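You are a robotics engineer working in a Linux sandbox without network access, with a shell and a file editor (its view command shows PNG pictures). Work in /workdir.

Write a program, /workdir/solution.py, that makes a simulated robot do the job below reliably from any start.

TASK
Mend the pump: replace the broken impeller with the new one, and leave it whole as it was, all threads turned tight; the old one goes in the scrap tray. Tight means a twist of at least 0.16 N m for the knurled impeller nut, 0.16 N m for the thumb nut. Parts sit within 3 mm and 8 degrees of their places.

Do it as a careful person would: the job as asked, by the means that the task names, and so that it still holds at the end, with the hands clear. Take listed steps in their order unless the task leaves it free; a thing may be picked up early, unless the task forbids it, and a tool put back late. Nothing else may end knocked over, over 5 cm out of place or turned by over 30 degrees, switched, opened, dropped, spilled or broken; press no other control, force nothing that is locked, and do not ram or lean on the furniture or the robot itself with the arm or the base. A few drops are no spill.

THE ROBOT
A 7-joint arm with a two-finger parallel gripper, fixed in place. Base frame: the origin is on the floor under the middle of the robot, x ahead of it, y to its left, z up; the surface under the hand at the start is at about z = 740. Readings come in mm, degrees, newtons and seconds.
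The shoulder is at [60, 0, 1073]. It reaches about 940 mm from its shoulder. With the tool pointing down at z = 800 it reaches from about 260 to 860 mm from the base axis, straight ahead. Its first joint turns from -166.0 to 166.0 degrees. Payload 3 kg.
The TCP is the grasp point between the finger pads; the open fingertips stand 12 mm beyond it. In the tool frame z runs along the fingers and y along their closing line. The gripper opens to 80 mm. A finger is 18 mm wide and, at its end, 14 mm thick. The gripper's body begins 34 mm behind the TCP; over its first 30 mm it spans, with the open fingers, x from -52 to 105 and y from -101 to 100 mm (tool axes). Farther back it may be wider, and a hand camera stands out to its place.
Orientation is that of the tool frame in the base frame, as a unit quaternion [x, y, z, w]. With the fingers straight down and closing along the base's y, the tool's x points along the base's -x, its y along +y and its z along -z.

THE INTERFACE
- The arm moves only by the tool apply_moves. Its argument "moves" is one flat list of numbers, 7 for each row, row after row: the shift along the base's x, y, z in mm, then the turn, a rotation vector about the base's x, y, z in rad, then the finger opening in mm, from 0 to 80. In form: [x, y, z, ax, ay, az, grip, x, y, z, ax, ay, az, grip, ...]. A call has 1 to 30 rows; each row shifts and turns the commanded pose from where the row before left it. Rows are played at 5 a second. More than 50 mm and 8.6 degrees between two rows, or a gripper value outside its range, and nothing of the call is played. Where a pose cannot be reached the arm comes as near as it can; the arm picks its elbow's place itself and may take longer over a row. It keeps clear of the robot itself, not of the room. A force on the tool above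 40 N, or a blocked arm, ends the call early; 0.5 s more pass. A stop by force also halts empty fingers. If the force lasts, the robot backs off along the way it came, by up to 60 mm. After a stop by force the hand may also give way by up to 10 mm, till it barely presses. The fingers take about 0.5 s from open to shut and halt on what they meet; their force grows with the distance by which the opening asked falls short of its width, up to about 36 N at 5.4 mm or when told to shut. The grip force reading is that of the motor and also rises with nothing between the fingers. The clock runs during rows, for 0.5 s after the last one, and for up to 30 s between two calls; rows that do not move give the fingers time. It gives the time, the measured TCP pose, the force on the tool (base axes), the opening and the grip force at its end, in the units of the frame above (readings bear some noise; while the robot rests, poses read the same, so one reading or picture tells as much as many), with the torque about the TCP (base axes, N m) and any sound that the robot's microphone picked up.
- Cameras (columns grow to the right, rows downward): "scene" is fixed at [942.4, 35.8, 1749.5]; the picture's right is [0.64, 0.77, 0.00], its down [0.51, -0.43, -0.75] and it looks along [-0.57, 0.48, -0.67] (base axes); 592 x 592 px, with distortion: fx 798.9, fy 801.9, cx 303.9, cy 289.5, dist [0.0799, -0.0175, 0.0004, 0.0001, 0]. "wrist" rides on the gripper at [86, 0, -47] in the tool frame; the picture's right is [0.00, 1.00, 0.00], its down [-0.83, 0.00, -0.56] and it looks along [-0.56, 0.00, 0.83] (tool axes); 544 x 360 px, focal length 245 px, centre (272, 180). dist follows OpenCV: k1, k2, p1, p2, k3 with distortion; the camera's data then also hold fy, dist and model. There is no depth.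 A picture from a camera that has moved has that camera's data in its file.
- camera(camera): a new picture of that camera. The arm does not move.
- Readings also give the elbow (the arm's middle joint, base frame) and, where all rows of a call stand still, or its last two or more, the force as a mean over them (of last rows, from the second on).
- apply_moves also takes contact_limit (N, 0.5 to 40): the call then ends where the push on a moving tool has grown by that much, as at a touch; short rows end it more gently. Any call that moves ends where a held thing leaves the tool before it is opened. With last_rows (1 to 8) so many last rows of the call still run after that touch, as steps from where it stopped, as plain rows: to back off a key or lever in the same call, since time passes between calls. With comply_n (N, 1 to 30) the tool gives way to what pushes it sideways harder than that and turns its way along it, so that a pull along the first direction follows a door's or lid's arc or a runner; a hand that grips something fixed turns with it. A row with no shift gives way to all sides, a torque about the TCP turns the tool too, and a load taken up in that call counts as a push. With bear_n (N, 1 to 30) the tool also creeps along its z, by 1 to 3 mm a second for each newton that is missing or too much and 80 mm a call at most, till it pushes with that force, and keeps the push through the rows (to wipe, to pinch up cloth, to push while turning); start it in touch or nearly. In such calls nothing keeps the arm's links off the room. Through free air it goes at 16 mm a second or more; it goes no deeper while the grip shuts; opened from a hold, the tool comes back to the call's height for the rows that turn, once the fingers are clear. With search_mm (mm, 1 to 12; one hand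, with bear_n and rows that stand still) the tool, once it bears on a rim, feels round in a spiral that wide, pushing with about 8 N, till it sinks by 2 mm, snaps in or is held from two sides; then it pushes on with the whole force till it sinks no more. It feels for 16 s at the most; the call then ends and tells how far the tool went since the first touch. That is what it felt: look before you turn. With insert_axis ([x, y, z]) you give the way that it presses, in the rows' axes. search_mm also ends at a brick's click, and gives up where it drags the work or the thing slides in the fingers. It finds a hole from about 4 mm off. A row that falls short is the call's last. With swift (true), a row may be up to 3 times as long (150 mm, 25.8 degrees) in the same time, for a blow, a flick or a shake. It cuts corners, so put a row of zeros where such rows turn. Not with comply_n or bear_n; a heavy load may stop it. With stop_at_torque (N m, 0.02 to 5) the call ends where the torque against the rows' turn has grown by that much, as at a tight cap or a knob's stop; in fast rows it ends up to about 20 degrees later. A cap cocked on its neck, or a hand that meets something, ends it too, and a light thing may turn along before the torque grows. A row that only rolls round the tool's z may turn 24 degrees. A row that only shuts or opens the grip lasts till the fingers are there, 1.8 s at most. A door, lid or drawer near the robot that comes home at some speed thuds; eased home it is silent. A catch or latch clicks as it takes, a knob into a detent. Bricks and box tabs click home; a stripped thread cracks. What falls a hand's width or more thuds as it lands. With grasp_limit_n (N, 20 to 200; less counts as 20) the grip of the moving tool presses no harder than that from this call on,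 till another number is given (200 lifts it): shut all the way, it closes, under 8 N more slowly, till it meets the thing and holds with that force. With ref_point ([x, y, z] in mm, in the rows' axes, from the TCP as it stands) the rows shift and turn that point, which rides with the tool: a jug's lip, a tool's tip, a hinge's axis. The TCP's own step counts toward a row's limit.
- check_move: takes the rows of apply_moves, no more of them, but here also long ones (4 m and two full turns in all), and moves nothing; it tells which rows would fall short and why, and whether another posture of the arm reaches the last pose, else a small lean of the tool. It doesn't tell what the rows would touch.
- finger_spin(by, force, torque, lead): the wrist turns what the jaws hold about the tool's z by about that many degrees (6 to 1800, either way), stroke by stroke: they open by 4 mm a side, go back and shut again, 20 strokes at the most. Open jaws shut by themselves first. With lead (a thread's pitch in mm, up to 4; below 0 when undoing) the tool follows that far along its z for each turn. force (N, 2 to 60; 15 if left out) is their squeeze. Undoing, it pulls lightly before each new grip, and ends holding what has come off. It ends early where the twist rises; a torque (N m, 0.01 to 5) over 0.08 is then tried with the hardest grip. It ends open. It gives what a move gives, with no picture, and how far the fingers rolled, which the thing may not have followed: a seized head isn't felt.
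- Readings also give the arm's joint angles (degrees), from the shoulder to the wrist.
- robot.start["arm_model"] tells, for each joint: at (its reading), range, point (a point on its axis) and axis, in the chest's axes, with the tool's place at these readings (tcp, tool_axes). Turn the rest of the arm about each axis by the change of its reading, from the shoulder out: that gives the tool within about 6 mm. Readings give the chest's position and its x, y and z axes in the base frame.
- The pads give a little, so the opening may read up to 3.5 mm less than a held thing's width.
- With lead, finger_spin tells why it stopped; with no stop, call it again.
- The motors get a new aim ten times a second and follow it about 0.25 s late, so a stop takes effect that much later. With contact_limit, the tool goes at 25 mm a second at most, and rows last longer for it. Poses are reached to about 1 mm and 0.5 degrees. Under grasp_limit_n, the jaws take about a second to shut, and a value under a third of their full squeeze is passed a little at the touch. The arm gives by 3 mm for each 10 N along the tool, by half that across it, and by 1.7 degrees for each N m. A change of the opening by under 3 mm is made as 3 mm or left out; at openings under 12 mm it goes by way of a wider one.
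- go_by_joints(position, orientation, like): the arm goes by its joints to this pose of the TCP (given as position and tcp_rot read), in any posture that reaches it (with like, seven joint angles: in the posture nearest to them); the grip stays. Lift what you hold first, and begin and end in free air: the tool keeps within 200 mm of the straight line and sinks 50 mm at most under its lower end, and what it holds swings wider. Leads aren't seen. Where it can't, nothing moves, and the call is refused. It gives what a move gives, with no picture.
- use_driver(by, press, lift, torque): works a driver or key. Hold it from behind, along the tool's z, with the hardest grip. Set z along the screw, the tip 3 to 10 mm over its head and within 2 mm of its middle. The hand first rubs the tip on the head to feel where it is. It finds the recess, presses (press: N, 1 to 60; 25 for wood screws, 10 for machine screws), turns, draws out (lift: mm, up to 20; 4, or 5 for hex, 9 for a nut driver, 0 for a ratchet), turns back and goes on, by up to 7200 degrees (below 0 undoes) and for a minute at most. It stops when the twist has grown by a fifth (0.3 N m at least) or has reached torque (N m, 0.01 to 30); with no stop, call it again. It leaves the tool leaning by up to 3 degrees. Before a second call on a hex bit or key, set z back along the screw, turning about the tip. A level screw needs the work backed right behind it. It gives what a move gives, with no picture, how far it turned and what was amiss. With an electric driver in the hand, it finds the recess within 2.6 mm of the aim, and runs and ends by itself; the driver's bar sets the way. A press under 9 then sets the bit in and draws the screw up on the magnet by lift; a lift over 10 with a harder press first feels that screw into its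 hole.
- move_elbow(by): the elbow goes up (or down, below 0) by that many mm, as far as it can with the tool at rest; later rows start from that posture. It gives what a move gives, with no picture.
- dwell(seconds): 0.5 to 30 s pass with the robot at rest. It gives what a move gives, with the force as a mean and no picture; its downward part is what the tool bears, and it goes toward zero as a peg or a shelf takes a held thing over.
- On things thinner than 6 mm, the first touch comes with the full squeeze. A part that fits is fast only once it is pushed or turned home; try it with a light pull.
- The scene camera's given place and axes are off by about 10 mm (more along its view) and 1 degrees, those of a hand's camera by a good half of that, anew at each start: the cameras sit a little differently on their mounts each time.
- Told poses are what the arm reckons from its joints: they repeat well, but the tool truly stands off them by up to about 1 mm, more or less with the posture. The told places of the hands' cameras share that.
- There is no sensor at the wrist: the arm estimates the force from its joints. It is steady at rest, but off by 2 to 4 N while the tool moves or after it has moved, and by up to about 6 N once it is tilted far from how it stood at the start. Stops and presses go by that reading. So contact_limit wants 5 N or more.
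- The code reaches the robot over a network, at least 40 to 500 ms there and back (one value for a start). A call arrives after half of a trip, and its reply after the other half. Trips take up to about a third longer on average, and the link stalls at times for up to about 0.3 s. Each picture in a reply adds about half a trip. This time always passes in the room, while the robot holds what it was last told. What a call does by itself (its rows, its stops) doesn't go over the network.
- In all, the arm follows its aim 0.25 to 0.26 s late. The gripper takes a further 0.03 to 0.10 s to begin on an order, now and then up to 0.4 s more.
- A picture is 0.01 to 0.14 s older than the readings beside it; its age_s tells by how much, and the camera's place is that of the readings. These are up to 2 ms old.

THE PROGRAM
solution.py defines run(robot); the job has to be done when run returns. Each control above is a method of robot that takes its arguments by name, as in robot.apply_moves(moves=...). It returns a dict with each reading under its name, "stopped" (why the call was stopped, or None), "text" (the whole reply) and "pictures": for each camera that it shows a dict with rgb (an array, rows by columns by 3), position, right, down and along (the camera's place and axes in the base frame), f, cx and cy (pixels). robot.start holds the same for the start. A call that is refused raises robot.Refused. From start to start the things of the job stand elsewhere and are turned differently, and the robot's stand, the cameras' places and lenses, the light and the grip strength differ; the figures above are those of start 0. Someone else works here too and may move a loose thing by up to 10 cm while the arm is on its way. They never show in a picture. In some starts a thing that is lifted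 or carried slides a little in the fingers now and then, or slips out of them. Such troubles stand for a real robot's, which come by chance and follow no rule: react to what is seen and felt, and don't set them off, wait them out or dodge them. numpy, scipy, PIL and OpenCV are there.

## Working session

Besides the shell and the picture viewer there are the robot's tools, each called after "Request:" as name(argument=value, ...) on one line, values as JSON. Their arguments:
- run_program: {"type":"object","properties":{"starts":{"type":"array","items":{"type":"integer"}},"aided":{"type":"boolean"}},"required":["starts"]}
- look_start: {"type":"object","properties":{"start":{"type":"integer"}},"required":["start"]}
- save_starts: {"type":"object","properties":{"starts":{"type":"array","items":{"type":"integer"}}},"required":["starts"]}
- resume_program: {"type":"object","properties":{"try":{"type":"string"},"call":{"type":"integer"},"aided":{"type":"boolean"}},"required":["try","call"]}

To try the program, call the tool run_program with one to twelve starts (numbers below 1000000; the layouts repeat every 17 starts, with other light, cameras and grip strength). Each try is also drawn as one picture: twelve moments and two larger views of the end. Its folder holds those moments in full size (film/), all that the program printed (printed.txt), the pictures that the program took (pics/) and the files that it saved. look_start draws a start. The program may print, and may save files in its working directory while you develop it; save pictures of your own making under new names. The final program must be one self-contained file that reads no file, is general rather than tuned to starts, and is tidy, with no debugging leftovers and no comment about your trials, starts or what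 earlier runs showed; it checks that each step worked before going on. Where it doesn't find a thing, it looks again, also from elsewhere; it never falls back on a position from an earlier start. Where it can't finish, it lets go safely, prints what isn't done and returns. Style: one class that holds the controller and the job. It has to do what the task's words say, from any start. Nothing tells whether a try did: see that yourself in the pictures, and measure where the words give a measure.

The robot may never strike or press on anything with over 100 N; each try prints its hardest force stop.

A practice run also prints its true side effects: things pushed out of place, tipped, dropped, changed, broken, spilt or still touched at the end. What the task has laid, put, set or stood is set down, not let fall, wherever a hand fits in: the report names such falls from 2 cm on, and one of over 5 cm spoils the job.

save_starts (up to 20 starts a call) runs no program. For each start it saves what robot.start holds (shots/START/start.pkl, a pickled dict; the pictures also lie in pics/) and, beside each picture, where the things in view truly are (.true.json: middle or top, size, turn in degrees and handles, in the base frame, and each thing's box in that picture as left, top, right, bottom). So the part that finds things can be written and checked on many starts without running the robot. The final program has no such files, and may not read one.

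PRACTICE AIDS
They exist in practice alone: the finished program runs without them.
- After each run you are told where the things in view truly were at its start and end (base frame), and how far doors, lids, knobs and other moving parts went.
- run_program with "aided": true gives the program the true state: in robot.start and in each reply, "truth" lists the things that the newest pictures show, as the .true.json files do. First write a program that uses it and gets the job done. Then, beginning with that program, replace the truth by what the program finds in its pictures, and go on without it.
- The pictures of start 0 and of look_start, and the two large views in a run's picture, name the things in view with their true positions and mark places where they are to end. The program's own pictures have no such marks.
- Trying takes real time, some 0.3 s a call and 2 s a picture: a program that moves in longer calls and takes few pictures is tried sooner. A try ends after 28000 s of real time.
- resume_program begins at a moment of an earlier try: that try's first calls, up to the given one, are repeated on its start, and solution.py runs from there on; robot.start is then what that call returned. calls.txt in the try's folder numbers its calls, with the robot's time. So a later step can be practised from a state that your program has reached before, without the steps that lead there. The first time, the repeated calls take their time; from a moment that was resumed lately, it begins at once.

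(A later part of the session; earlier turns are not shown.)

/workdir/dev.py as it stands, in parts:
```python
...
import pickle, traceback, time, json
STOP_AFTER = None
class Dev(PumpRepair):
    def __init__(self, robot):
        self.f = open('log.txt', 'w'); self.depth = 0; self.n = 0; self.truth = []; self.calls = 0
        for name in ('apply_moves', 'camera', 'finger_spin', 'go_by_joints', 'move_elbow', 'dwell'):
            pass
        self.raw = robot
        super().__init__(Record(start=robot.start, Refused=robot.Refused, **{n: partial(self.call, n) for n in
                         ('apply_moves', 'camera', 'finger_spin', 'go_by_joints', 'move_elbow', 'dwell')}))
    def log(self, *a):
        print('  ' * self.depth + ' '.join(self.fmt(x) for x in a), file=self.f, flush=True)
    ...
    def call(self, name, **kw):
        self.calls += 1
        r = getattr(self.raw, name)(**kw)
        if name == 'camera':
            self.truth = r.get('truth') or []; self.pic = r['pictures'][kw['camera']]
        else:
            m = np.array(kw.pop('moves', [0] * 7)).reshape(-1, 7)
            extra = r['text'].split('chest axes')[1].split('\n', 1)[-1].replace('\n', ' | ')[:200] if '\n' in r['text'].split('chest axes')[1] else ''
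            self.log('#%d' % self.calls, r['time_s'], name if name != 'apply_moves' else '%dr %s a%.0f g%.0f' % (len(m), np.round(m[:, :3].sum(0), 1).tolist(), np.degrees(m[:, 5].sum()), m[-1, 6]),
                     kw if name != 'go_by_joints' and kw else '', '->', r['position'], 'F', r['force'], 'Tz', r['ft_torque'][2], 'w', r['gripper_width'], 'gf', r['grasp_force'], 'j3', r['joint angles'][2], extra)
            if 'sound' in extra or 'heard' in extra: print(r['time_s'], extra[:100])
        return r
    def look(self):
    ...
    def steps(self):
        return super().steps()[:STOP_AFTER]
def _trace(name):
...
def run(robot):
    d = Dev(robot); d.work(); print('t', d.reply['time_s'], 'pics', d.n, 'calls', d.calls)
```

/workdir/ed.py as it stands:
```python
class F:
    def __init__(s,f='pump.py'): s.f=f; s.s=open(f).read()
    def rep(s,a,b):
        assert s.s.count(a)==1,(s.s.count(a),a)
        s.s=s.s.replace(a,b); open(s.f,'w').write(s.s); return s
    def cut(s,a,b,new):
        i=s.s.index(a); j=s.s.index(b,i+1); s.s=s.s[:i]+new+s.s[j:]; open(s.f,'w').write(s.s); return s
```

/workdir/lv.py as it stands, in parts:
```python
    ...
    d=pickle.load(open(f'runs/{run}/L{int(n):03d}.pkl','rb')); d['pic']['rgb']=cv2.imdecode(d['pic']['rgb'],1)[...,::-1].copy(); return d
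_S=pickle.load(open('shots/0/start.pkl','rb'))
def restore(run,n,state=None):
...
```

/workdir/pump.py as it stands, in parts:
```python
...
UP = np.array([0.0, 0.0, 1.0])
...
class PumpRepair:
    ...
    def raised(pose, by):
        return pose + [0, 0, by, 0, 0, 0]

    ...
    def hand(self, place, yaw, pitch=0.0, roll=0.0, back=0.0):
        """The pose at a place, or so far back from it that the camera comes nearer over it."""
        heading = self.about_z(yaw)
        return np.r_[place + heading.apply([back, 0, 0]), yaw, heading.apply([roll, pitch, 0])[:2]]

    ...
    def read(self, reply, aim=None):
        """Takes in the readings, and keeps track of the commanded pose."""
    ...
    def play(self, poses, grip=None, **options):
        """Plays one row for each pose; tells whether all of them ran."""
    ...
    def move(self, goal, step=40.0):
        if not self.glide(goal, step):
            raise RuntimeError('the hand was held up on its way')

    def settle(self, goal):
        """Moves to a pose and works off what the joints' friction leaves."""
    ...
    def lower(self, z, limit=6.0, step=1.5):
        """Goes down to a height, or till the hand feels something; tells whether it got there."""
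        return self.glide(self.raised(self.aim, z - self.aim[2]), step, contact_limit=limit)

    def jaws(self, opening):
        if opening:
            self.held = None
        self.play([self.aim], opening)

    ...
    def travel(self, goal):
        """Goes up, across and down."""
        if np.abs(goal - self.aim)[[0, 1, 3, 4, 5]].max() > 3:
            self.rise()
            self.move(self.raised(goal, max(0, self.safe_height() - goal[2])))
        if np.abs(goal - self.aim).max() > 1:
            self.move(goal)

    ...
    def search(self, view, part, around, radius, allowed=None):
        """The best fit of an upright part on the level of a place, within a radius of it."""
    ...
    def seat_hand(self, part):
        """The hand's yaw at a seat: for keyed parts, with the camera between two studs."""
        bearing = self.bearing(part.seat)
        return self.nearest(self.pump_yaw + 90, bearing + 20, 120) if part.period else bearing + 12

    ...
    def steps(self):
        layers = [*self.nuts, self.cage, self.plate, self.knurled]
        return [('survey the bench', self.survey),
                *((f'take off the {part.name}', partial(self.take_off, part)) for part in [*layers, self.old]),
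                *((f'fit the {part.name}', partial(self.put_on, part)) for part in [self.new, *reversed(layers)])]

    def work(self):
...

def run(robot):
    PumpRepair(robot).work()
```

```bash
cd /workdir && grep -n "finger_spin" runs/030_start*/log.txt | cut -c1-420 | head -12; grep -A32 ">pull_impeller" runs/030_start6/log.txt | cut -c1-190 | head -60
```

```text
runs/030_start1/log.txt:506:      #391 684.70 finger_spin {'by': 120, 'force': 60, 'torque': 0.25} -> (-1.50 614.90 827.90) F (0.90 0.60 0.30) Tz -0.15 w 33.90 gf 0.00 j3 6.20 fingers rolled: 21.0 | strokes: 2 | stopped: the twist at the wrist rose to the torque asked for
runs/030_start14/log.txt:511:      #395 659.60 finger_spin {'by': 120, 'force': 60, 'torque': 0.25} -> (199.90 715.00 826.60) F (-0.40 -1.30 -0.30) Tz -0.20 w 35.10 gf 0.00 j3 -0.90 fingers rolled: 120.0 | strokes: 2
runs/030_start14/log.txt:522:      #404 675.80 finger_spin {'by': 120, 'force': 60, 'torque': 0.25} -> (200.10 715.10 826.80) F (-0.40 0.10 -0.70) Tz -0.25 w 35.10 gf 0.10 j3 7.00 fingers rolled: 120.0 | strokes: 2
runs/030_start14/log.txt:530:      #410 694.00 finger_spin {'by': 120, 'force': 60, 'torque': 0.25} -> (200.60 715.30 826.70) F (-0.70 -0.10 0.10) Tz -0.21 w 35.10 gf 0.10 j3 22.60 fingers rolled: 2.0 | strokes: 2 | stopped: the twist at the wrist rose to the torque asked for
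runs/030_start2/log.txt:525:      #406 774.90 finger_spin {'by': 120, 'force': 60, 'torque': 0.25} -> (50.80 714.90 828.50) F (0.40 -1.30 -1.40) Tz -0.04 w 35.00 gf 0.00 j3 18.30 fingers rolled: 2.0 | strokes: 2 | stopped: the twist at the wrist rose to the torque asked for
runs/030_start3/log.txt:714:      #538 864.10 finger_spin {'by': 120, 'force': 60, 'torque': 0.25} -> (199.90 715.00 828.30) F (-0.40 0.60 -1.40) Tz -0.05 w 34.80 gf 0.00 j3 8.20 fingers rolled: 120.0 | strokes: 2
runs/030_start3/log.txt:724:      #546 886.80 finger_spin {'by': 120, 'force': 60, 'torque': 0.25} -> (199.90 715.00 828.40) F (-1.70 0.90 -1.80) Tz -0.07 w 34.80 gf 0.00 j3 5.70 fingers rolled: 0.0 | strokes: 2 | stopped: the twist at the wrist rose to the torque asked for
runs/030_start4/log.txt:508:      #393 657.30 finger_spin {'by': 120, 'force': 60, 'torque': 0.25} -> (150.00 665.10 827.80) F (1.60 -0.10 0.40) Tz 0.00 w 35.10 gf 0.00 j3 8.40 fingers rolled: 120.0 | strokes: 2
runs/030_start4/log.txt:518:      #401 678.70 finger_spin {'by': 120, 'force': 60, 'torque': 0.25} -> (149.80 664.90 827.80) F (1.10 2.90 -0.60) Tz -0.04 w 34.80 gf 0.10 j3 0.80 fingers rolled: 120.0 | strokes: 2
runs/030_start4/log.txt:529:      #410 696.70 finger_spin {'by': 120, 'force': 60, 'torque': 0.25} -> (149.80 665.30 828.20) F (-0.10 2.60 0.40) Tz -0.10 w 35.10 gf 0.00 j3 9.70 fingers rolled: 120.0 | strokes: 2
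runs/030_start4/log.txt:538:      #417 712.60 finger_spin {'by': 120, 'force': 60, 'torque': 0.25} -> (149.60 665.60 828.30) F (1.70 2.90 -0.10) Tz -0.08 w 34.60 gf 0.10 j3 5.30 fingers rolled: 120.0 | strokes: 2
runs/030_start4/log.txt:546:      #423 733.30 finger_spin {'by': 120, 'force': 60, 'torque': 0.25} -> (149.50 665.00 827.40) F (-0.20 0.90 1.50) Tz -0.07 w 35.10 gf 0.00 j3 16.30 fingers rolled: 32.0 | strokes: 2 | stopped: the twist at the wrist rose to the torque asked for
  >pull_impeller
    #275 548.10 2r [0.2, -39.6, -7.6] a-0 g36  -> (50.10 614.90 881.20) F (0.10 0.70 -0.80) Tz 0.01 w 37.10 gf 0.10 j3 40.00 
    #276 549.20 1r [0.0, 0.1, -22.6] a-0 g36  -> (49.80 615.50 858.10) F (-1.20 -1.50 1.00) Tz 0.19 w 37.10 gf 0.00 j3 37.90 
    >settle [50.2, 615.1, 858.2, 89.8, 0.0, 0.0]
      #277 550.20 1r [0.1, -0.1, 0.0] a-0 g36  -> (50.00 615.40 858.20) F (-1.20 -1.60 0.70) Tz 0.19 w 37.10 gf 0.00 j3 37.90 
    #278 555.80 24r [0.0, 0.0, -47.9] a0 g36 {'contact_limit': 6} -> (49.90 615.50 811.60) F (0.00 -2.70 3.40) Tz 0.09 w 37.10 gf 0.20 j3 35.40 
    #279 556.80 1r [0.1, -0.1, 1.9] a-0 g36  -> (49.90 615.40 811.70) F (0.10 -1.40 0.10) Tz 0.06 w 37.10 gf 0.10 j3 35.40 
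    #280 558.00 1r [0.0, 0.0, 0.0] a0 g0  -> (50.00 615.40 811.70) F (0.50 -1.00 -0.90) Tz 0.05 w 22.40 gf 35.90 j3 35.40 
    #281 559.60 4r [0.0, 0.0, 19.0] a0 g0  -> (50.20 613.30 823.10) F (-0.90 -4.10 -18.80) Tz 0.00 w 22.40 gf 36.30 j3 36.40 
    #282 560.60 1r [0.0, 0.0, -7.5] a0 g0  -> (50.10 613.50 823.30) F (-0.60 -10.00 -3.70) Tz 0.03 w 22.10 gf 35.80 j3 36.30 
    #283 562.70 1r [0.0, 0.0, 0.0] a0 g36  -> (50.10 613.70 823.60) F (-0.50 -1.80 -0.30) Tz -0.01 w 36.00 gf 0.10 j3 36.30 
    #284 563.70 1r [0.1, 0.3, 2.1] a-0 g36  -> (50.30 615.30 825.10) F (0.20 -2.90 -1.00) Tz 0.12 w 36.00 gf 0.10 j3 36.60 
    >settle [50.2, 615.1, 825.4, 89.8, 0.0, 0.0]
      #285 564.70 1r [-0.0, -0.1, 0.0] a-0 g36  -> (50.30 615.30 825.30) F (0.20 -3.00 -1.00) Tz 0.12 w 36.00 gf 0.10 j3 36.60 
    #286 567.20 8r [0.0, 0.0, -15.1] a0 g36 {'contact_limit': 6} -> (50.00 615.80 812.80) F (0.20 -2.50 3.90) Tz 0.13 w 36.00 gf 0.10 j3 35.50 
    #287 568.10 1r [-0.0, -0.1, 3.1] a-0 g36  -> (50.30 615.70 813.90) F (0.50 -0.80 -0.70) Tz 0.11 w 36.00 gf 0.10 j3 35.60 
    #288 569.40 1r [0.0, 0.0, 0.0] a0 g0  -> (50.40 615.60 813.90) F (1.20 2.10 -0.30) Tz 0.08 w 22.40 gf 36.30 j3 35.40 
    #289 571.00 4r [0.0, 0.0, 19.0] a0 g0  -> (50.20 613.40 825.00) F (-1.70 -4.00 -19.50) Tz 0.06 w 22.40 gf 35.60 j3 36.50 
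    #290 572.00 1r [0.0, 0.0, -7.8] a0 g0  -> (50.20 613.60 825.40) F (-0.50 -8.50 -3.60) Tz 0.05 w 22.10 gf 36.30 j3 36.40 
    #291 574.10 1r [0.0, 0.0, 0.0] a0 g36  -> (50.20 613.90 825.50) F (-1.50 -2.60 -0.40) Tz 0.01 w 36.00 gf 0.10 j3 36.40 
    #292 575.20 1r [-0.0, 0.2, 2.5] a-0 g36  -> (49.90 615.20 827.90) F (-1.60 -1.40 -1.20) Tz 0.03 w 36.00 gf 0.10 j3 36.50 
    >settle [50.2, 615.1, 827.6, 89.8, 0.0, 0.0]
      #293 576.30 1r [0.1, -0.0, 0.0] a-0 g36  -> (49.90 615.20 827.80) F (-1.60 -1.40 -1.30) Tz 0.02 w 36.00 gf 0.00 j3 36.50 
    #294 579.00 9r [0.0, 0.0, -17.4] a0 g36 {'contact_limit': 6} -> (50.20 615.40 813.70) F (-0.60 0.30 1.10) Tz 0.17 w 36.00 gf 0.10 j3 35.30 stopped in row 9: the force on the tool changed
    #295 580.00 1r [0.0, -0.3, 0.6] a-0 g36  -> (50.10 615.30 813.80) F (-0.70 0.20 0.80) Tz 0.18 w 36.00 gf 0.00 j3 35.30 
    #296 581.20 1r [0.0, 0.0, 0.0] a0 g0  -> (49.80 615.80 815.10) F (-1.30 2.20 0.70) Tz 0.08 w 22.40 gf 35.90 j3 35.60 
    #297 582.90 4r [0.0, 0.0, 19.0] a0 g0  -> (50.50 613.20 824.00) F (-1.20 2.40 -19.90) Tz 0.08 w 22.40 gf 36.10 j3 36.50 
    #298 583.90 1r [0.0, 0.0, -8.0] a0 g0  -> (50.50 613.20 824.10) F (-0.50 -5.80 -4.30) Tz 0.07 w 22.10 gf 35.60 j3 36.40 
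    #299 585.50 1r [0.0, 0.0, 0.0] a0 g36  -> (50.50 613.20 824.20) F (-0.30 -0.20 -1.60) Tz 0.07 w 36.00 gf 0.00 j3 36.40 
    #300 586.50 1r [0.0, 0.4, 1.1] a-0 g36  -> (49.50 615.30 826.60) F (-0.20 -0.90 -0.70) Tz 0.13 w 36.00 gf 0.00 j3 36.20 
    >settle [50.2, 615.1, 826.3, 89.8, 0.0, 0.0]
      #301 587.50 1r [0.2, -0.1, 0.0] a-0 g36  -> (50.20 615.80 827.50) F (-0.30 -1.00 -0.80) Tz 0.10 w 36.00 gf 0.00 j3 36.20 
      #302 588.50 1r [0.0, -0.5, -0.8] a-0 g36  -> (51.00 615.30 826.10) F (0.20 -0.90 -1.00) Tz 0.12 w 36.00 gf 0.10 j3 36.20 
--
  >pull_impeller
    #410 731.30 2r [0.2, -39.7, -7.7] a0 g36  -> (51.10 615.10 880.20) F (-1.00 1.70 -1.00) Tz 0.03 w 36.00 gf 0.00 j3 38.10 
    #411 732.30 1r [-0.3, -0.0, -22.3] a0 g36  -> (49.80 615.50 858.60) F (-1.30 1.80 -1.30) Tz 0.00 w 36.00 gf 0.10 j3 36.60 
    >settle [50.2, 615.1, 858.4, 89.8, 0.0, 0.0]
      #412 733.30 1r [0.1, -0.1, 0.0] a-0 g36  -> (50.00 615.20 858.10) F (-1.10 1.90 -1.70) Tz 0.00 w 36.00 gf 0.10 j3 36.60 
      #413 734.40 1r [0.2, -0.1, 0.2] a-0 g36  -> (50.30 615.00 858.90) F (-2.10 0.40 -1.80) Tz -0.07 w 36.00 gf 0.00 j3 36.30 
      #414 735.40 1r [-0.0, 0.1, -0.4] a0 g36  -> (50.40 615.10 857.90) F (-3.00 0.10 -1.10) Tz -0.05 w 36.00 gf 0.10 j3 36.50 
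    #415 739.90 24r [0.0, 0.0, -47.9] a0 g36 {'contact_limit': 6} -> (50.20 615.40 826.00) F (0.50 1.30 -1.30) Tz 0.08 w 36.00 gf 0.00 j3 33.90 stopped in row 18: the force on the tool chang
    #416 741.20 8r [0.0, 0.0, -15.7] a0 g36 {'contact_limit': 6} -> (50.20 615.40 825.90) F (0.40 0.70 -2.30) Tz 0.09 w 36.00 gf 0.10 j3 33.90 stopped in row 3: the force on the tool changed
    #417 742.30 1r [0.0, -0.3, 0.6] a0 g36  -> (50.00 615.30 827.00) F (0.80 0.10 -2.70) Tz 0.18 w 36.00 gf 0.00 j3 34.10 
    #418 743.50 1r [0.0, 0.0, 0.0] a0 g0  -> (50.10 615.30 826.90) F (1.00 0.30 -2.70) Tz 0.20 w 22.40 gf 36.50 j3 34.10 
    #419 745.10 4r [0.0, 0.0, 19.0] a0 g0  -> (50.50 614.70 841.20) F (-1.70 -2.70 -12.30) Tz 0.00 w 22.10 gf 36.00 j3 35.20 
    #420 746.20 1r [0.0, 0.0, -4.9] a0 g0  -> (50.40 615.40 842.20) F (-1.60 -0.40 -0.10) Tz 0.03 w 22.10 gf 36.20 j3 35.20 
    #421 747.50 1r [0.0, 0.0, 0.0] a0 g36  -> (50.50 615.20 840.80) F (-0.90 0.60 -3.00) Tz 0.03 w 36.00 gf 0.10 j3 35.10 
    #422 748.50 1r [-0.1, -0.1, 1.7] a-0 g36  -> (50.70 615.30 842.50) F (-1.20 0.70 -2.60) Tz 0.03 w 36.00 gf 0.00 j3 35.10 
    >settle [50.2, 615.1, 842.7, 89.8, 0.0, 0.0]
      #423 749.50 1r [-0.1, -0.1, 0.0] a0 g36  -> (50.70 615.30 842.60) F (-1.30 0.70 -2.70) Tz 0.03 w 36.00 gf 0.10 j3 35.10 
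      #424 750.50 1r [-0.3, -0.1, 0.1] a0 g36  -> (50.10 614.30 842.90) F (-1.50 0.30 -1.20) Tz 0.08 w 36.00 gf 0.20 j3 35.40 
      #425 751.50 1r [0.1, 0.6, -0.1] a-0 g36  -> (50.60 615.30 843.10) F (-1.50 0.30 -0.60) Tz 0.12 w 36.00 gf 0.00 j3 35.30 
      #426 752.50 1r [-0.3, -0.1, -0.3] a-0 g36  -> (49.30 615.80 841.80) F (-1.50 -0.10 0.50) Tz 0.06 w 36.00 gf 0.00 j3 34.90 
      #427 753.50 1r [0.7, -0.5, 0.6] a0 g36  -> (50.50 614.30 843.20) F (-0.90 -0.10 0.20) Tz 0.05 w 36.00 gf 0.00 j3 35.20 
    #428 756.20 17r [0.0, 0.0, -32.8] a0 g36 {'contact_limit': 6} -> (49.90 614.40 830.70) F (-1.10 0.40 1.10) Tz 0.19 w 36.00 gf 0.00 j3 34.30 stopped in row 9: the force on the tool change
    #429 757.50 11r [0.0, 0.0, -20.4] a0 g36 {'contact_limit': 6} -> (50.00 614.40 830.70) F (-0.90 0.90 0.40) Tz 0.18 w 36.00 gf 0.10 j3 34.20 stopped in row 3: the force on the tool change
    #430 758.50 1r [0.2, 0.7, 0.6] a-0 g36  -> (50.30 615.20 830.80) F (-1.30 0.70 0.20) Tz 0.21 w 36.00 gf 0.10 j3 34.20 
    #431 759.70 1r [0.0, 0.0, 0.0] a0 g0  -> (50.20 615.20 830.80) F (-1.90 0.40 0.30) Tz 0.28 w 22.40 gf 36.00 j3 34.00 
    #432 761.40 4r [0.0, 0.0, 19.0] a0 g0  -> (50.50 615.60 851.20) F (-1.30 0.50 -3.00) Tz -0.02 w 22.40 gf 36.10 j3 35.40 
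```

```bash
cd /workdir && awk '/>pull_impeller/{c++} c==1' runs/030_start6/log.txt | grep "g0 " | grep "4r\|3r" | cut -c1-150 | head -14; echo; awk '/>pull_impeller/{c++} c==1' runs/030_start6/log.txt | grep "1r \[0.0, 0.0, 0.0\] a0 g0" | cut -c1-90 | head -14; echo; for s in 1 2 3 4 5 7 8 9 14; do echo "== $s"; awk '/>pull_impeller/{c++} />scrap/{c=0} c==1' runs/030_start$s/log.txt | grep "g0 " | grep "4r\|3r" | cut -c1-150 | awk '{print $3, $12, $16, $17, $18}' | tr '\n' '|'; echo; done
```

```text
    #281 559.60 4r [0.0, 0.0, 19.0] a0 g0  -> (50.20 613.30 823.10) F (-0.90 -4.10 -18.80) Tz 0.00 w 22.40 gf 36.30 j3 36.40 
    #289 571.00 4r [0.0, 0.0, 19.0] a0 g0  -> (50.20 613.40 825.00) F (-1.70 -4.00 -19.50) Tz 0.06 w 22.40 gf 35.60 j3 36.50 
    #297 582.90 4r [0.0, 0.0, 19.0] a0 g0  -> (50.50 613.20 824.00) F (-1.20 2.40 -19.90) Tz 0.08 w 22.40 gf 36.10 j3 36.50 
    #310 599.60 4r [0.0, 0.0, 19.0] a0 g0  -> (49.90 613.00 826.60) F (1.40 -2.60 -21.10) Tz 0.06 w 22.10 gf 36.10 j3 36.30 
    #319 612.10 4r [0.0, 0.0, 19.0] a0 g0  -> (50.10 613.20 828.20) F (2.00 -1.70 -21.20) Tz -0.04 w 22.40 gf 35.80 j3 36.30 
    #329 626.20 4r [0.0, 0.0, 19.0] a0 g0  -> (49.90 616.50 843.50) F (-1.20 -1.00 2.50) Tz -0.06 w 0.00 gf 9.10 j3 36.80 
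    #341 642.40 4r [0.0, 0.0, 19.0] a0 g0  -> (49.70 616.30 843.20) F (0.80 -0.30 2.20) Tz -0.06 w 0.00 gf 0.00 j3 36.70 
    #352 657.10 4r [0.0, 0.0, 19.0] a0 g0  -> (50.20 613.40 831.50) F (-0.50 -2.10 -17.60) Tz 0.10 w 22.40 gf 35.30 j3 35.70 
    #365 674.00 4r [0.0, 0.0, 19.0] a0 g0  -> (50.50 613.60 831.60) F (-2.90 -1.30 -19.60) Tz 0.07 w 22.40 gf 36.10 j3 35.50 
    #374 686.50 4r [0.0, 0.0, 19.0] a0 g0  -> (50.30 613.90 834.50) F (0.00 -1.90 -20.20) Tz 0.13 w 22.40 gf 36.10 j3 35.60 
    #387 703.30 4r [0.0, 0.0, 19.0] a0 g0  -> (50.40 612.80 833.60) F (-4.70 2.70 -21.00) Tz -0.07 w 22.10 gf 35.20 j3 35.40 
    #400 720.00 4r [0.0, 0.0, 19.0] a0 g0  -> (50.20 613.20 836.30) F (0.50 -0.60 -20.10) Tz 0.16 w 22.40 gf 35.90 j3 35.50 

    #280 558.00 1r [0.0, 0.0, 0.0] a0 g0  -> (50.00 615.40 811.70) F (0.50 -1.00 -0.90) Tz
    #288 569.40 1r [0.0, 0.0, 0.0] a0 g0  -> (50.40 615.60 813.90) F (1.20 2.10 -0.30) Tz 
    #296 581.20 1r [0.0, 0.0, 0.0] a0 g0  -> (49.80 615.80 815.10) F (-1.30 2.20 0.70) Tz 
    #309 598.00 1r [0.0, 0.0, 0.0] a0 g0  -> (50.20 615.00 814.60) F (-0.30 0.50 -1.80) Tz
    #318 610.50 1r [0.0, 0.0, 0.0] a0 g0  -> (50.00 615.20 816.30) F (1.20 0.00 -1.20) Tz 
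    #328 624.40 1r [0.0, 0.0, 0.0] a0 g0  -> (50.30 614.80 817.20) F (-1.20 -0.70 1.10) Tz
    #330 627.10 1r [0.0, 0.0, 0.0] a0 g0  -> (49.30 615.40 837.90) F (0.20 0.30 -1.00) Tz 
    #340 640.60 1r [0.0, 0.0, 0.0] a0 g0  -> (49.90 614.60 818.60) F (-0.40 0.00 -1.70) Tz
    #342 643.10 1r [0.0, 0.0, 0.0] a0 g0  -> (49.90 614.60 838.40) F (-1.00 -1.40 1.10) Tz
    #351 655.50 1r [0.0, 0.0, 0.0] a0 g0  -> (50.20 614.90 819.20) F (-1.90 -1.50 0.40) Tz
    #364 672.40 1r [0.0, 0.0, 0.0] a0 g0  -> (50.30 615.40 820.20) F (-1.90 0.60 -0.60) Tz
    #373 684.90 1r [0.0, 0.0, 0.0] a0 g0  -> (50.20 614.90 821.90) F (-0.50 -0.80 -2.00) T
    #386 701.70 1r [0.0, 0.0, 0.0] a0 g0  -> (50.40 615.00 823.80) F (-2.70 0.00 0.50) Tz 
    #399 718.40 1r [0.0, 0.0, 0.0] a0 g0  -> (50.50 615.30 824.00) F (-1.60 -0.40 -1.40) T

== 1
4r 824.10) -15.50) Tz -0.19|4r 841.50) -2.40) Tz -0.21|3r 856.70) -3.30) Tz -0.15|
== 2
4r 822.90) -17.60) Tz -0.12|4r 837.30) -3.80) Tz -0.22|3r 852.10) -5.30) Tz -0.21|
== 3
4r 822.90) -15.30) Tz 0.12|4r 841.00) -2.90) Tz 0.10|3r 855.60) -3.80) Tz -0.15|
== 4
4r 824.30) -14.10) Tz -0.11|4r 843.30) -1.90) Tz -0.03|3r 857.60) -3.40) Tz -0.07|
== 5
4r 825.30) -15.60) Tz -0.16|4r 844.80) -5.60) Tz -0.15|3r 858.50) -3.20) Tz 0.00|
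== 7
4r 820.00) -20.50) Tz 0.03|4r 827.10) -17.80) Tz 0.01|4r 844.80) -2.50) Tz 0.00|3r 859.30) -2.70) Tz 0.07|
== 8
4r 831.30) -7.40) Tz 0.07|3r 844.70) -1.50) Tz 0.31|
== 9
4r 823.50) -20.70) Tz -0.06|4r 825.30) -20.80) Tz -0.11|4r 826.80) -21.40) Tz -0.03|4r 828.00) -20.60) Tz -0.11|4r 829.30) -19.40) Tz -0.21|4r 830.50) -19.30) Tz -0.14|4r 832.30) -21.80) Tz -0.10|4r 833.50) -22.40) Tz -0.13|4r 843.00) -1.90) Tz -0.05|4r 836.30) -20.30) Tz -0.22|4r 845.00) -3.50) Tz -0.13|3r 858.30) -5.10) Tz -0.35|
== 14
4r 821.90) -19.10) Tz -0.29|4r 840.20) -3.50) Tz -0.16|3r 854.50) -3.40) Tz -0.24|
```

```bash
cd /workdir && awk '/>put_on impeller nut/{c++} />put_on suction/{c=0} c>=1' runs/030_start4/log.txt | cut -c1-230 | sed 's/^ *//' | sed -n '14,75p'
```

```text
#352 572.40 1r [-0.3, -0.4, 0.1] a0 g34  -> (100.00 494.20 754.10) F (0.70 1.00 -0.50) Tz 0.20 w 33.50 gf 0.10 j3 21.50 
#353 573.20 1r [0.4, -0.0, -0.3] a0 g34  -> (100.00 494.10 753.90) F (0.70 1.00 -0.50) Tz 0.20 w 33.50 gf 0.00 j3 21.50 
#354 574.00 1r [0.4, 0.1, -0.1] a0 g34  -> (100.80 494.80 753.50) F (1.00 1.60 -1.80) Tz 0.10 w 33.50 gf 0.10 j3 21.50 
#355 575.00 1r [0.0, 0.0, 0.0] a0 g0  -> (100.90 494.80 753.90) F (1.20 1.50 -0.20) Tz 0.07 w 22.10 gf 38.80 j3 21.50 
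#356 LOOK 52 [100.9, 494.8, 753.9, 100.3, 0.0, -0.2]
grip impeller nut state [0.5, 0.0, 14.4, 0.0, -190.2] slide 0.00 first ([-0.0, -0.4, 14.4, 0.5, -190.2] 0.74) fits (([-0.0, -0.4, 14.4, 0.5, -190.2] 0.74))  truth [101.0, 495.0, 740.0] yaw 53.0 tilt 1 err [0.0, -0.7, -0.5]
#357 577.00 6r [0.0, 0.0, 131.3] a0 g0  -> (101.40 493.60 885.20) F (0.70 0.70 -2.70) Tz -0.17 w 22.10 gf 39.30 j3 39.80 
>slip_on impeller nut
#358 580.10 12r [48.2, 169.7, -0.1] a90 g0  -> (149.10 663.50 884.90) F (2.70 1.30 -1.40) Tz -0.05 w 22.10 gf 39.40 j3 44.10 
#359 580.90 1r [0.0, 0.1, -32.0] a0 g0  -> (149.60 663.50 852.00) F (2.80 1.20 -1.70) Tz -0.06 w 22.10 gf 39.00 j3 42.10 
#360 LOOK 53 [149.6, 663.5, 852.0, 190.4, -0.2, 0.1]
grip impeller nut state [0.5, 0.0, 14.4, 0.0, -190.2] slide 0.00 first ([-0.0, -0.4, 14.4, 0.5, -190.2] 0.74) fits (([-0.4, -0.4, 14.4, 1.0, -190.2] 0.94))  truth [150.0, 663.0, 838.0] yaw 143.0 tilt 1 err [0.1, 0.5, -0.4]
>settle [149.2, 664.0, 844.9, 190.3, 0.0, 0.0]
#361 581.90 1r [-0.1, 0.1, -7.7] a-0 g0  -> (148.90 663.70 845.10) F (2.90 0.40 -0.50) Tz 0.11 w 22.10 gf 39.50 j3 41.60 
>sink impeller nut [149.2, 664.0, 827.9, 190.3, 0.0, 0.0]
#362 584.50 12r [0.0, 0.0, -14.1] a0 g0 {'contact_limit': 5.5} -> (149.10 664.90 835.70) F (2.20 1.70 0.10) Tz 0.07 w 21.90 gf 39.00 j3 41.00 stopped in row 10: the force on the tool changed by as much as was asked; the comm
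#363 585.60 1r [0.0, 0.0, 0.0] a0 g34  -> (149.30 663.90 835.60) F (2.10 1.50 0.10) Tz 0.06 w 34.00 gf 0.20 j3 41.00 
>settle [149.7, 664.1, 835.5, 190.3, 0.0, 0.0]
#364 586.40 1r [0.5, -0.5, -0.2] a-0 g34  -> (149.90 663.40 836.00) F (0.50 0.60 -1.00) Tz -0.01 w 34.00 gf 0.00 j3 40.80 
#365 587.20 1r [-0.1, 0.5, -0.3] a-0 g34  -> (149.20 663.50 835.40) F (0.50 1.10 0.50) Tz -0.11 w 34.00 gf 0.10 j3 41.00 
#366 588.00 1r [0.3, 0.4, 0.1] a-0 g34  -> (150.60 664.00 835.40) F (1.40 1.50 0.70) Tz 0.02 w 34.00 gf 0.10 j3 40.90 
#367 588.80 1r [-0.6, 0.1, 0.1] a0 g34  -> (149.00 664.50 835.30) F (1.50 1.80 -0.10) Tz 0.05 w 34.00 gf 0.00 j3 40.80 
#368 589.60 1r [0.5, -0.3, 0.1] a-0 g34  -> (149.70 663.50 835.20) F (0.80 0.70 0.40) Tz -0.04 w 34.00 gf 0.00 j3 41.00 
>tighten impeller nut
#369 593.70 9r [-0.1, 0.1, -0.6] a-192 g0 {'stop_at_torque': 0.2} -> (150.30 665.10 834.90) F (1.60 1.70 -0.10) Tz 0.14 w 21.90 gf 39.30 j3 7.00 stopped in row 9: the torque grew by the amount asked; the commanded pose is now 
#370 596.70 11r [-0.6, -1.0, -0.1] a192 g34  -> (149.00 664.00 834.60) F (1.50 -0.50 -0.70) Tz 0.01 w 34.00 gf 0.10 j3 41.00 
#371 598.10 move_elbow {'by': 60} -> (149.30 663.80 835.60) F (1.50 1.20 0.40) Tz -0.04 w 34.00 gf 0.10 j3 18.70 
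#372 602.20 9r [0.4, 0.3, -1.4] a-192 g0 {'stop_at_torque': 0.2} -> (149.90 664.90 834.20) F (2.40 3.00 0.60) Tz 0.15 w 21.90 gf 38.90 j3 -18.30 stopped in row 9: the torque grew by the amount asked; the commanded pose is now 
#373 605.30 11r [-0.2, -0.8, -0.0] a192 g34  -> (149.60 664.40 834.60) F (1.90 1.20 0.30) Tz 0.06 w 33.80 gf 0.10 j3 18.20 
#374 607.90 9r [0.0, -0.1, -0.8] a-192 g0 {'stop_at_torque': 0.2} -> (149.90 664.90 833.70) F (2.20 6.10 1.70) Tz 0.09 w 21.60 gf 38.80 j3 -17.20 
#375 611.30 11r [0.0, 0.0, 0.0] a192 g34  -> (149.30 664.20 834.10) F (2.00 1.00 0.80) Tz -0.11 w 33.80 gf 0.10 j3 19.40 
#376 612.70 9r [0.1, -0.0, -0.8] a-192 g0 {'stop_at_torque': 0.2} -> (149.60 665.10 834.00) F (1.20 3.20 0.80) Tz -0.01 w 21.90 gf 39.00 j3 18.80 stopped in row 3: the torque grew by the amount asked; the commanded pose is now
#377 614.00 3r [0.1, -1.0, -1.2] a8 g34  -> (149.20 663.90 832.70) F (0.60 0.90 -0.10) Tz 0.16 w 33.80 gf 0.10 j3 20.20 
#378 616.70 9r [0.1, 0.1, -0.6] a-192 g0 {'stop_at_torque': 0.2} -> (150.00 665.00 832.30) F (2.40 4.50 -0.30) Tz -0.04 w 22.10 gf 38.80 j3 -15.60 
#379 619.90 11r [0.0, 0.0, 0.0] a192 g34  -> (149.40 663.20 831.90) F (0.70 1.40 -0.40) Tz -0.03 w 34.30 gf 0.00 j3 20.90 
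#380 623.50 9r [0.1, 0.3, -0.6] a-192 g0 {'stop_at_torque': 0.2} -> (149.70 665.10 831.80) F (0.50 1.70 0.20) Tz -0.03 w 21.90 gf 38.80 j3 -13.50 stopped in row 9: the torque grew by the amount asked; the commanded pose is now
#381 626.30 10r [-0.0, -1.0, -0.3] a183 g34  -> (148.90 664.50 832.10) F (1.40 1.10 -1.10) Tz -0.15 w 34.00 gf 0.00 j3 21.00 
#382 628.50 9r [0.2, -0.1, -0.8] a-192 g0 {'stop_at_torque': 0.2} -> (149.60 665.40 832.10) F (1.90 3.30 1.90) Tz 0.00 w 21.90 gf 38.70 j3 7.80 stopped in row 5: the torque grew by the amount asked; the commanded pose is now t
#383 630.50 5r [0.1, -1.3, -1.3] a70 g34  -> (149.70 663.60 830.40) F (1.50 1.60 0.00) Tz 0.03 w 33.80 gf 0.10 j3 20.50 
#384 633.80 9r [-0.0, 0.1, -0.5] a-192 g0 {'stop_at_torque': 0.2} -> (150.10 665.00 830.00) F (3.30 2.80 1.50) Tz -0.01 w 21.90 gf 39.50 j3 -14.60 
#385 636.80 11r [0.0, 0.0, 0.0] a192 g34  -> (150.20 663.50 829.80) F (3.70 3.10 1.30) Tz -0.01 w 34.00 gf 0.10 j3 20.40 
#386 640.60 9r [0.0, 0.0, -0.7] a-192 g0 {'stop_at_torque': 0.2} -> (149.80 664.80 829.60) F (3.20 7.20 2.20) Tz 0.05 w 22.10 gf 39.40 j3 -15.40 
#387 644.00 11r [0.0, 0.0, 0.0] a192 g34  -> (149.70 664.30 829.60) F (2.50 1.40 -0.80) Tz -0.09 w 34.30 gf 0.00 j3 20.90 
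#388 645.70 9r [-0.0, -0.1, -0.7] a-192 g0 {'stop_at_torque': 0.2} -> (149.20 665.20 829.50) F (-0.30 0.60 -1.40) Tz -0.02 w 21.90 gf 39.40 j3 15.80 stopped in row 3: the torque grew by the amount asked; the commanded pose is 
#389 647.40 4r [0.5, -1.1, -0.7] a32 g34  -> (149.90 663.90 828.90) F (1.60 1.20 1.00) Tz 0.01 w 34.00 gf 0.00 j3 22.00 
>torque_down impeller nut
>settle [149.7, 664.1, 827.7, 190.3, 0.0, 0.0]
#390 648.20 1r [-0.1, 0.1, -1.2] a0 g34  -> (149.60 663.60 828.40) F (2.40 0.20 0.80) Tz 0.09 w 34.00 gf 0.00 j3 21.90 
#391 649.00 1r [0.1, 0.3, -0.5] a0 g34  -> (149.70 664.20 827.30) F (1.30 2.40 0.10) Tz 0.08 w 34.00 gf 0.10 j3 22.30 
#392 649.80 1r [-0.0, -0.1, 0.3] a-0 g34  -> (149.70 664.10 827.30) F (1.10 2.30 -0.30) Tz 0.09 w 34.00 gf 0.10 j3 22.30 
#393 657.30 finger_spin {'by': 120, 'force': 60, 'torque': 0.25} -> (150.00 665.10 827.80) F (1.60 -0.10 0.40) Tz 0.00 w 35.10 gf 0.00 j3 8.40 fingers rolled: 120.0 | strokes: 2
#394 659.50 8r [-0.3, -1.0, -0.1] a120 g34  -> (149.30 664.00 827.90) F (0.90 1.30 0.60) Tz -0.02 w 35.10 gf 0.00 j3 31.50 
#395 660.90 move_elbow {'by': 60} -> (148.80 663.80 827.80) F (2.10 0.20 0.60) Tz -0.04 w 35.10 gf 0.10 j3 7.40 
#396 664.00 9r [0.9, 0.3, 0.4] a-192 g0 {'stop_at_torque': 0.2} -> (150.60 664.80 827.10) F (2.60 5.90 -0.70) Tz 0.03 w 21.90 gf 39.00 j3 -27.50 
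#397 667.40 11r [0.0, 0.0, 0.0] a192 g34  -> (150.20 663.80 827.60) F (1.70 0.50 -0.50) Tz 0.00 w 34.00 gf 0.10 j3 9.60 
#398 669.20 9r [-0.2, 0.1, -0.3] a-192 g0 {'stop_at_torque': 0.2} -> (149.50 665.20 827.90) F (1.10 0.70 -0.90) Tz 0.00 w 22.10 gf 38.80 j3 5.20 stopped in row 4: the torque grew by the amount asked; the commanded pose is now 
#399 670.60 3r [0.2, -1.1, -0.2] a23 g34  -> (149.50 663.70 827.80) F (2.00 0.90 0.50) Tz -0.06 w 34.30 gf 0.00 j3 8.50 
>torque_down impeller nut
>settle [149.7, 664.1, 827.7, 190.3, 0.0, 0.0]
#400 671.50 1r [0.1, 0.1, -0.0] a0 g34  -> (149.60 663.90 827.80) F (1.30 0.80 0.70) Tz -0.06 w 34.30 gf 0.00 j3 8.70 
#401 678.70 finger_spin {'by': 120, 'force': 60, 'torque': 0.25} -> (149.80 664.90 827.80) F (1.10 2.90 -0.60) Tz -0.04 w 34.80 gf 0.10 j3 0.80 fingers rolled: 120.0 | strokes: 2
#402 680.90 8r [-0.1, -0.8, -0.1] a121 g34  -> (149.30 664.70 827.90) F (0.20 2.90 1.00) Tz -0.08 w 34.80 gf 0.10 j3 23.30 
```

```bash
cd /workdir && python3 - <<'E'
from ed import F
f=F('dev.py')
f.cut("def run(robot):","print('t'","""STATES = []
START = None
def resumed(robot):
    import base64, zlib
    load = lambda s: pickle.loads(zlib.decompress(base64.b64decode(s)))
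    st = min(map(load, STATES), key=lambda s: np.linalg.norm(s['pose'][:3] - robot.start['position']))
    d = Dev(Record(start=load(START), Refused=robot.Refused, **{n: getattr(robot, n) for n in NAMES}))
    held = st.pop('held'); d.held = None
    for a, b in zip(d.things, st.pop('things')):
        for k, v in vars(b).items():
            if k in ('place', 'yaw', 'spot', 'seat', 'seat_yaw', 'rise', 'untouched'): setattr(a, k, v)
        if a.seat is not None: a.seat_yaw = st['pump_yaw']
    for k in ('nuts', 'cage', 'plate', 'knurled', 'old', 'new', 'tray', 'lastfit', 'fits'): st.pop(k, None)
    vars(d).update(st); d.skip = d.k; d.depth = 0
    d.read(d.robot.dwell(seconds=0.5))
    return d
def main(d): d.work()
def run(robot):
    d = resumed(robot) if STATES else Dev(robot)
    main(d); """)
f.rep("""        for name in ('apply_moves', 'camera', 'finger_spin', 'go_by_joints', 'move_elbow', 'dwell'):
            pass
""","")
f.rep("""for n in
                         ('apply_moves', 'camera', 'finger_spin', 'go_by_joints', 'move_elbow', 'dwell')}))""","for n in NAMES}))")
f.rep("STOP_AFTER = None\n","STOP_AFTER = None\nNAMES = ('apply_moves', 'camera', 'finger_spin', 'go_by_joints', 'move_elbow', 'dwell')\n")
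f.rep("return super().steps()[:STOP_AFTER]","return super().steps()[getattr(self, 'skip', 0):STOP_AFTER]")
f.rep("            if 'sound' in extra or 'heard' in extra: print(r['time_s'], extra[:100])\n","            if 'heard' in extra and 'thud' not in extra: print(r['time_s'], extra[:60])\n")
E
cat > mk.sh <<'E'
#!/bin/bash
# usage: mk.sh ['extra python'] [run:step ...]
cd /workdir; cat pump.py dev.py > solution.py; echo "$1" >> solution.py; shift
python3 -m pyflakes solution.py 2>/dev/null | grep -v redefinition
python3 - "$@" <<'P'
import sys,base64,zlib,re
if sys.argv[1:]:
    enc=lambda f: repr(base64.b64encode(zlib.compress(open(f,'rb').read())).decode())
    with open('solution.py','a') as o:
        o.write('START = '+enc('shots/0/start.pkl')+'\n')
        for a in sys.argv[1:]:
            run,k=a.split(':'); o.write('STATES.append('+enc(f'runs/{run}/state{int(k):02d}.pkl')+')\n')
            print(run,re.search(f'STEP {k} call \\d+',open(f'runs/{run}/log.txt').read()).group())
P
python3 -c "import solution"
E
cat > x1.py <<'E'
def main(d):
    part = d.old; d.grip = part.opening
    pose = d.hand(d.knurled.seat + (part.level - d.knurled.level + part.hold) * UP, d.seat_hand(part))
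    d.travel(d.raised(pose, 45))
    def tz():
        d.call('camera', camera='wrist'); t = [t for t in d.truth if 'broken' in t['name']]; return t and t[0]['centre'][2]
    def grab():
        d.settle(d.raised(pose, d.aim[2] - pose[2])); d.lower(pose[2] - 3, 6, 2)
        d.move(d.raised(pose, d.pose[2] + 0.6 - pose[2])); d.jaws(0); print('grip', d.pose[:3], tz())
    def let():
        d.play([d.raised(d.aim, min(0, d.force[2]) / 2.5)]); d.jaws(part.opening); d.move(d.raised(pose, d.pose[2] + 2 - pose[2]))
    grab()
    for k in range(7):
        d.play([d.raised(d.aim, 4 if k == 0 else 1.5)]); a = d.pose[2], d.force.copy()
        d.read(d.robot.dwell(seconds=4), d.aim); print(k, a, d.pose[:3], d.force, tz())
    let(); grab()
    for k in range(3):
        base = d.aim.copy()
        d.play([base + [0, 0, 6 * (k == 0) + 0.3 * j, 4 * (-1) ** j, 0, 0] for j in range(1, 11)] + [d.raised(base, 6 * (k == 0) + 3)]); print('twist', d.pose[:3], d.force, tz())
    let(); grab()
    for k in range(3):
        base = d.aim.copy()
        d.play([base + [0, 0, 6 * (k == 0) + 0.3 * j, 0, 0, 2 * (-1) ** j] for j in range(1, 11)] + [d.raised(base, 6 * (k == 0) + 3)]); print('rock', d.pose[:3], d.force, tz())
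    let()
E
./mk.sh "$(cat x1.py)" 030_start6:7; ls -la solution.py
```

```text
030_start6 STEP 7 call 271
-rw-r--r-- 1 agent agent 2022411 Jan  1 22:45 solution.py
```

Request:
resume_program(try="030_start6", call=271, aided=true)

```text
start 6: the program ran to its end; ended at 649 s after 65 calls; force stops 0; side effects: none; picture: runs/031_start6/film.png
truly, at the start (base frame, mm): new impeller middle [124.0, 760.0, 753.0], turned 17.0 degrees; suction plate middle [50.0, 615.0, 815.0], turned 0.0 degrees; strainer cage middle [50.0, 615.0, 831.0], turned 0.0 degrees; thumb nut middle [50.0, 669.0, 845.0], turned 0.0 degrees; thumb nut middle [3.0, 588.0, 845.0], turned 0.0 degrees; thumb nut middle [97.0, 588.0, 845.0], turned 0.0 degrees; scrap top [292.0, 619.0, 744.0], turned 121.0 degrees; scrap tray middle [292.0, 619.0, 755.0], turned 121.0 degrees
truly, at the end (base frame, mm): new impeller middle [124.0, 760.0, 753.0], turned 17.0 degrees; suction plate middle [-130.0, 495.0, 749.0], turned 37.0 degrees; strainer cage middle [-145.0, 655.0, 761.0], turned 2.0 degrees; knurled impeller nut middle [275.0, 475.0, 747.0], turned 25.0 degrees; thumb nut middle [210.0, 495.0, 747.0], turned 32.0 degrees; thumb nut middle [159.0, 449.0, 747.0], turned 34.0 degrees; thumb nut middle [-20.0, 449.0, 747.0], turned 49.0 degrees; broken impeller middle [50.0, 615.0, 813.0], turned 0.0 degrees; scrap top [292.0, 619.0, 744.0], turned 121.0 degrees; scrap tray middle [292.0, 619.0, 755.0], turned 121.0 degrees; leaflet middle [141.0, 951.0, 873.0], turned -2.0 degrees
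grip [ 50.2 614.9 811.9] 800.0
0 (np.float64(811.9), array([-2.1,  2.4, -8.8])) [ 50.2 614.9 811.9] [-2.4  2.5 -8.9] 800.0
1 (np.float64(811.9), array([ -2.3,   4.3, -13. ])) [ 50.2 614.9 811.9] [ -2.6   4.3 -13.3] 800.0
2 (np.float64(811.9), array([ -2.7,   5.6, -15.6])) [ 50.2 614.9 811.9] [ -2.6   5.4 -15.5] 800.0
3 (np.float64(812.1), array([ -2.9,   5.8, -17.1])) [ 50.2 614.7 812.1] [ -2.8   5.9 -17.2] 801.0
4 (np.float64(813.7), array([ -3. ,   3.9, -18.5])) [ 50.5 614.1 813.7] [ -2.7   3.7 -18.2] 801.0
5 (np.float64(815.0), array([ -2.7,   4.4, -19. ])) [ 50.3 613.6 815.1] [ -2.7   3.8 -18.6] 801.0
6 (np.float64(816.4), array([ -1.6,   3.1, -19.2])) [ 50.3 613.6 816.5] [ -1.7   3.1 -19.1] 801.0
grip [ 50.3 615.5 812.2] 801.0
twist [ 50.3 614.8 814.8] [  1.7   4.6 -13.3] 803.0
twist [ 50.3 614.2 817.6] [ -0.7   3.  -16.2] 805.0
twist [ 50.2 613.9 820.5] [ -0.4   1.2 -19.2] 807.0
grip [ 50.2 615.  819.3] 807.0
rock [ 50.3 614.4 821.5] [ -0.5   7.2 -16.6] 809.0
rock [ 50.2 614.2 824.2] [ -0.8   5.5 -14.9] 811.0
rock [ 50.  614.3 828.7] [  1.3  -2.9 -17.6] 813.0
t 648.6 pics 40 calls 336
```

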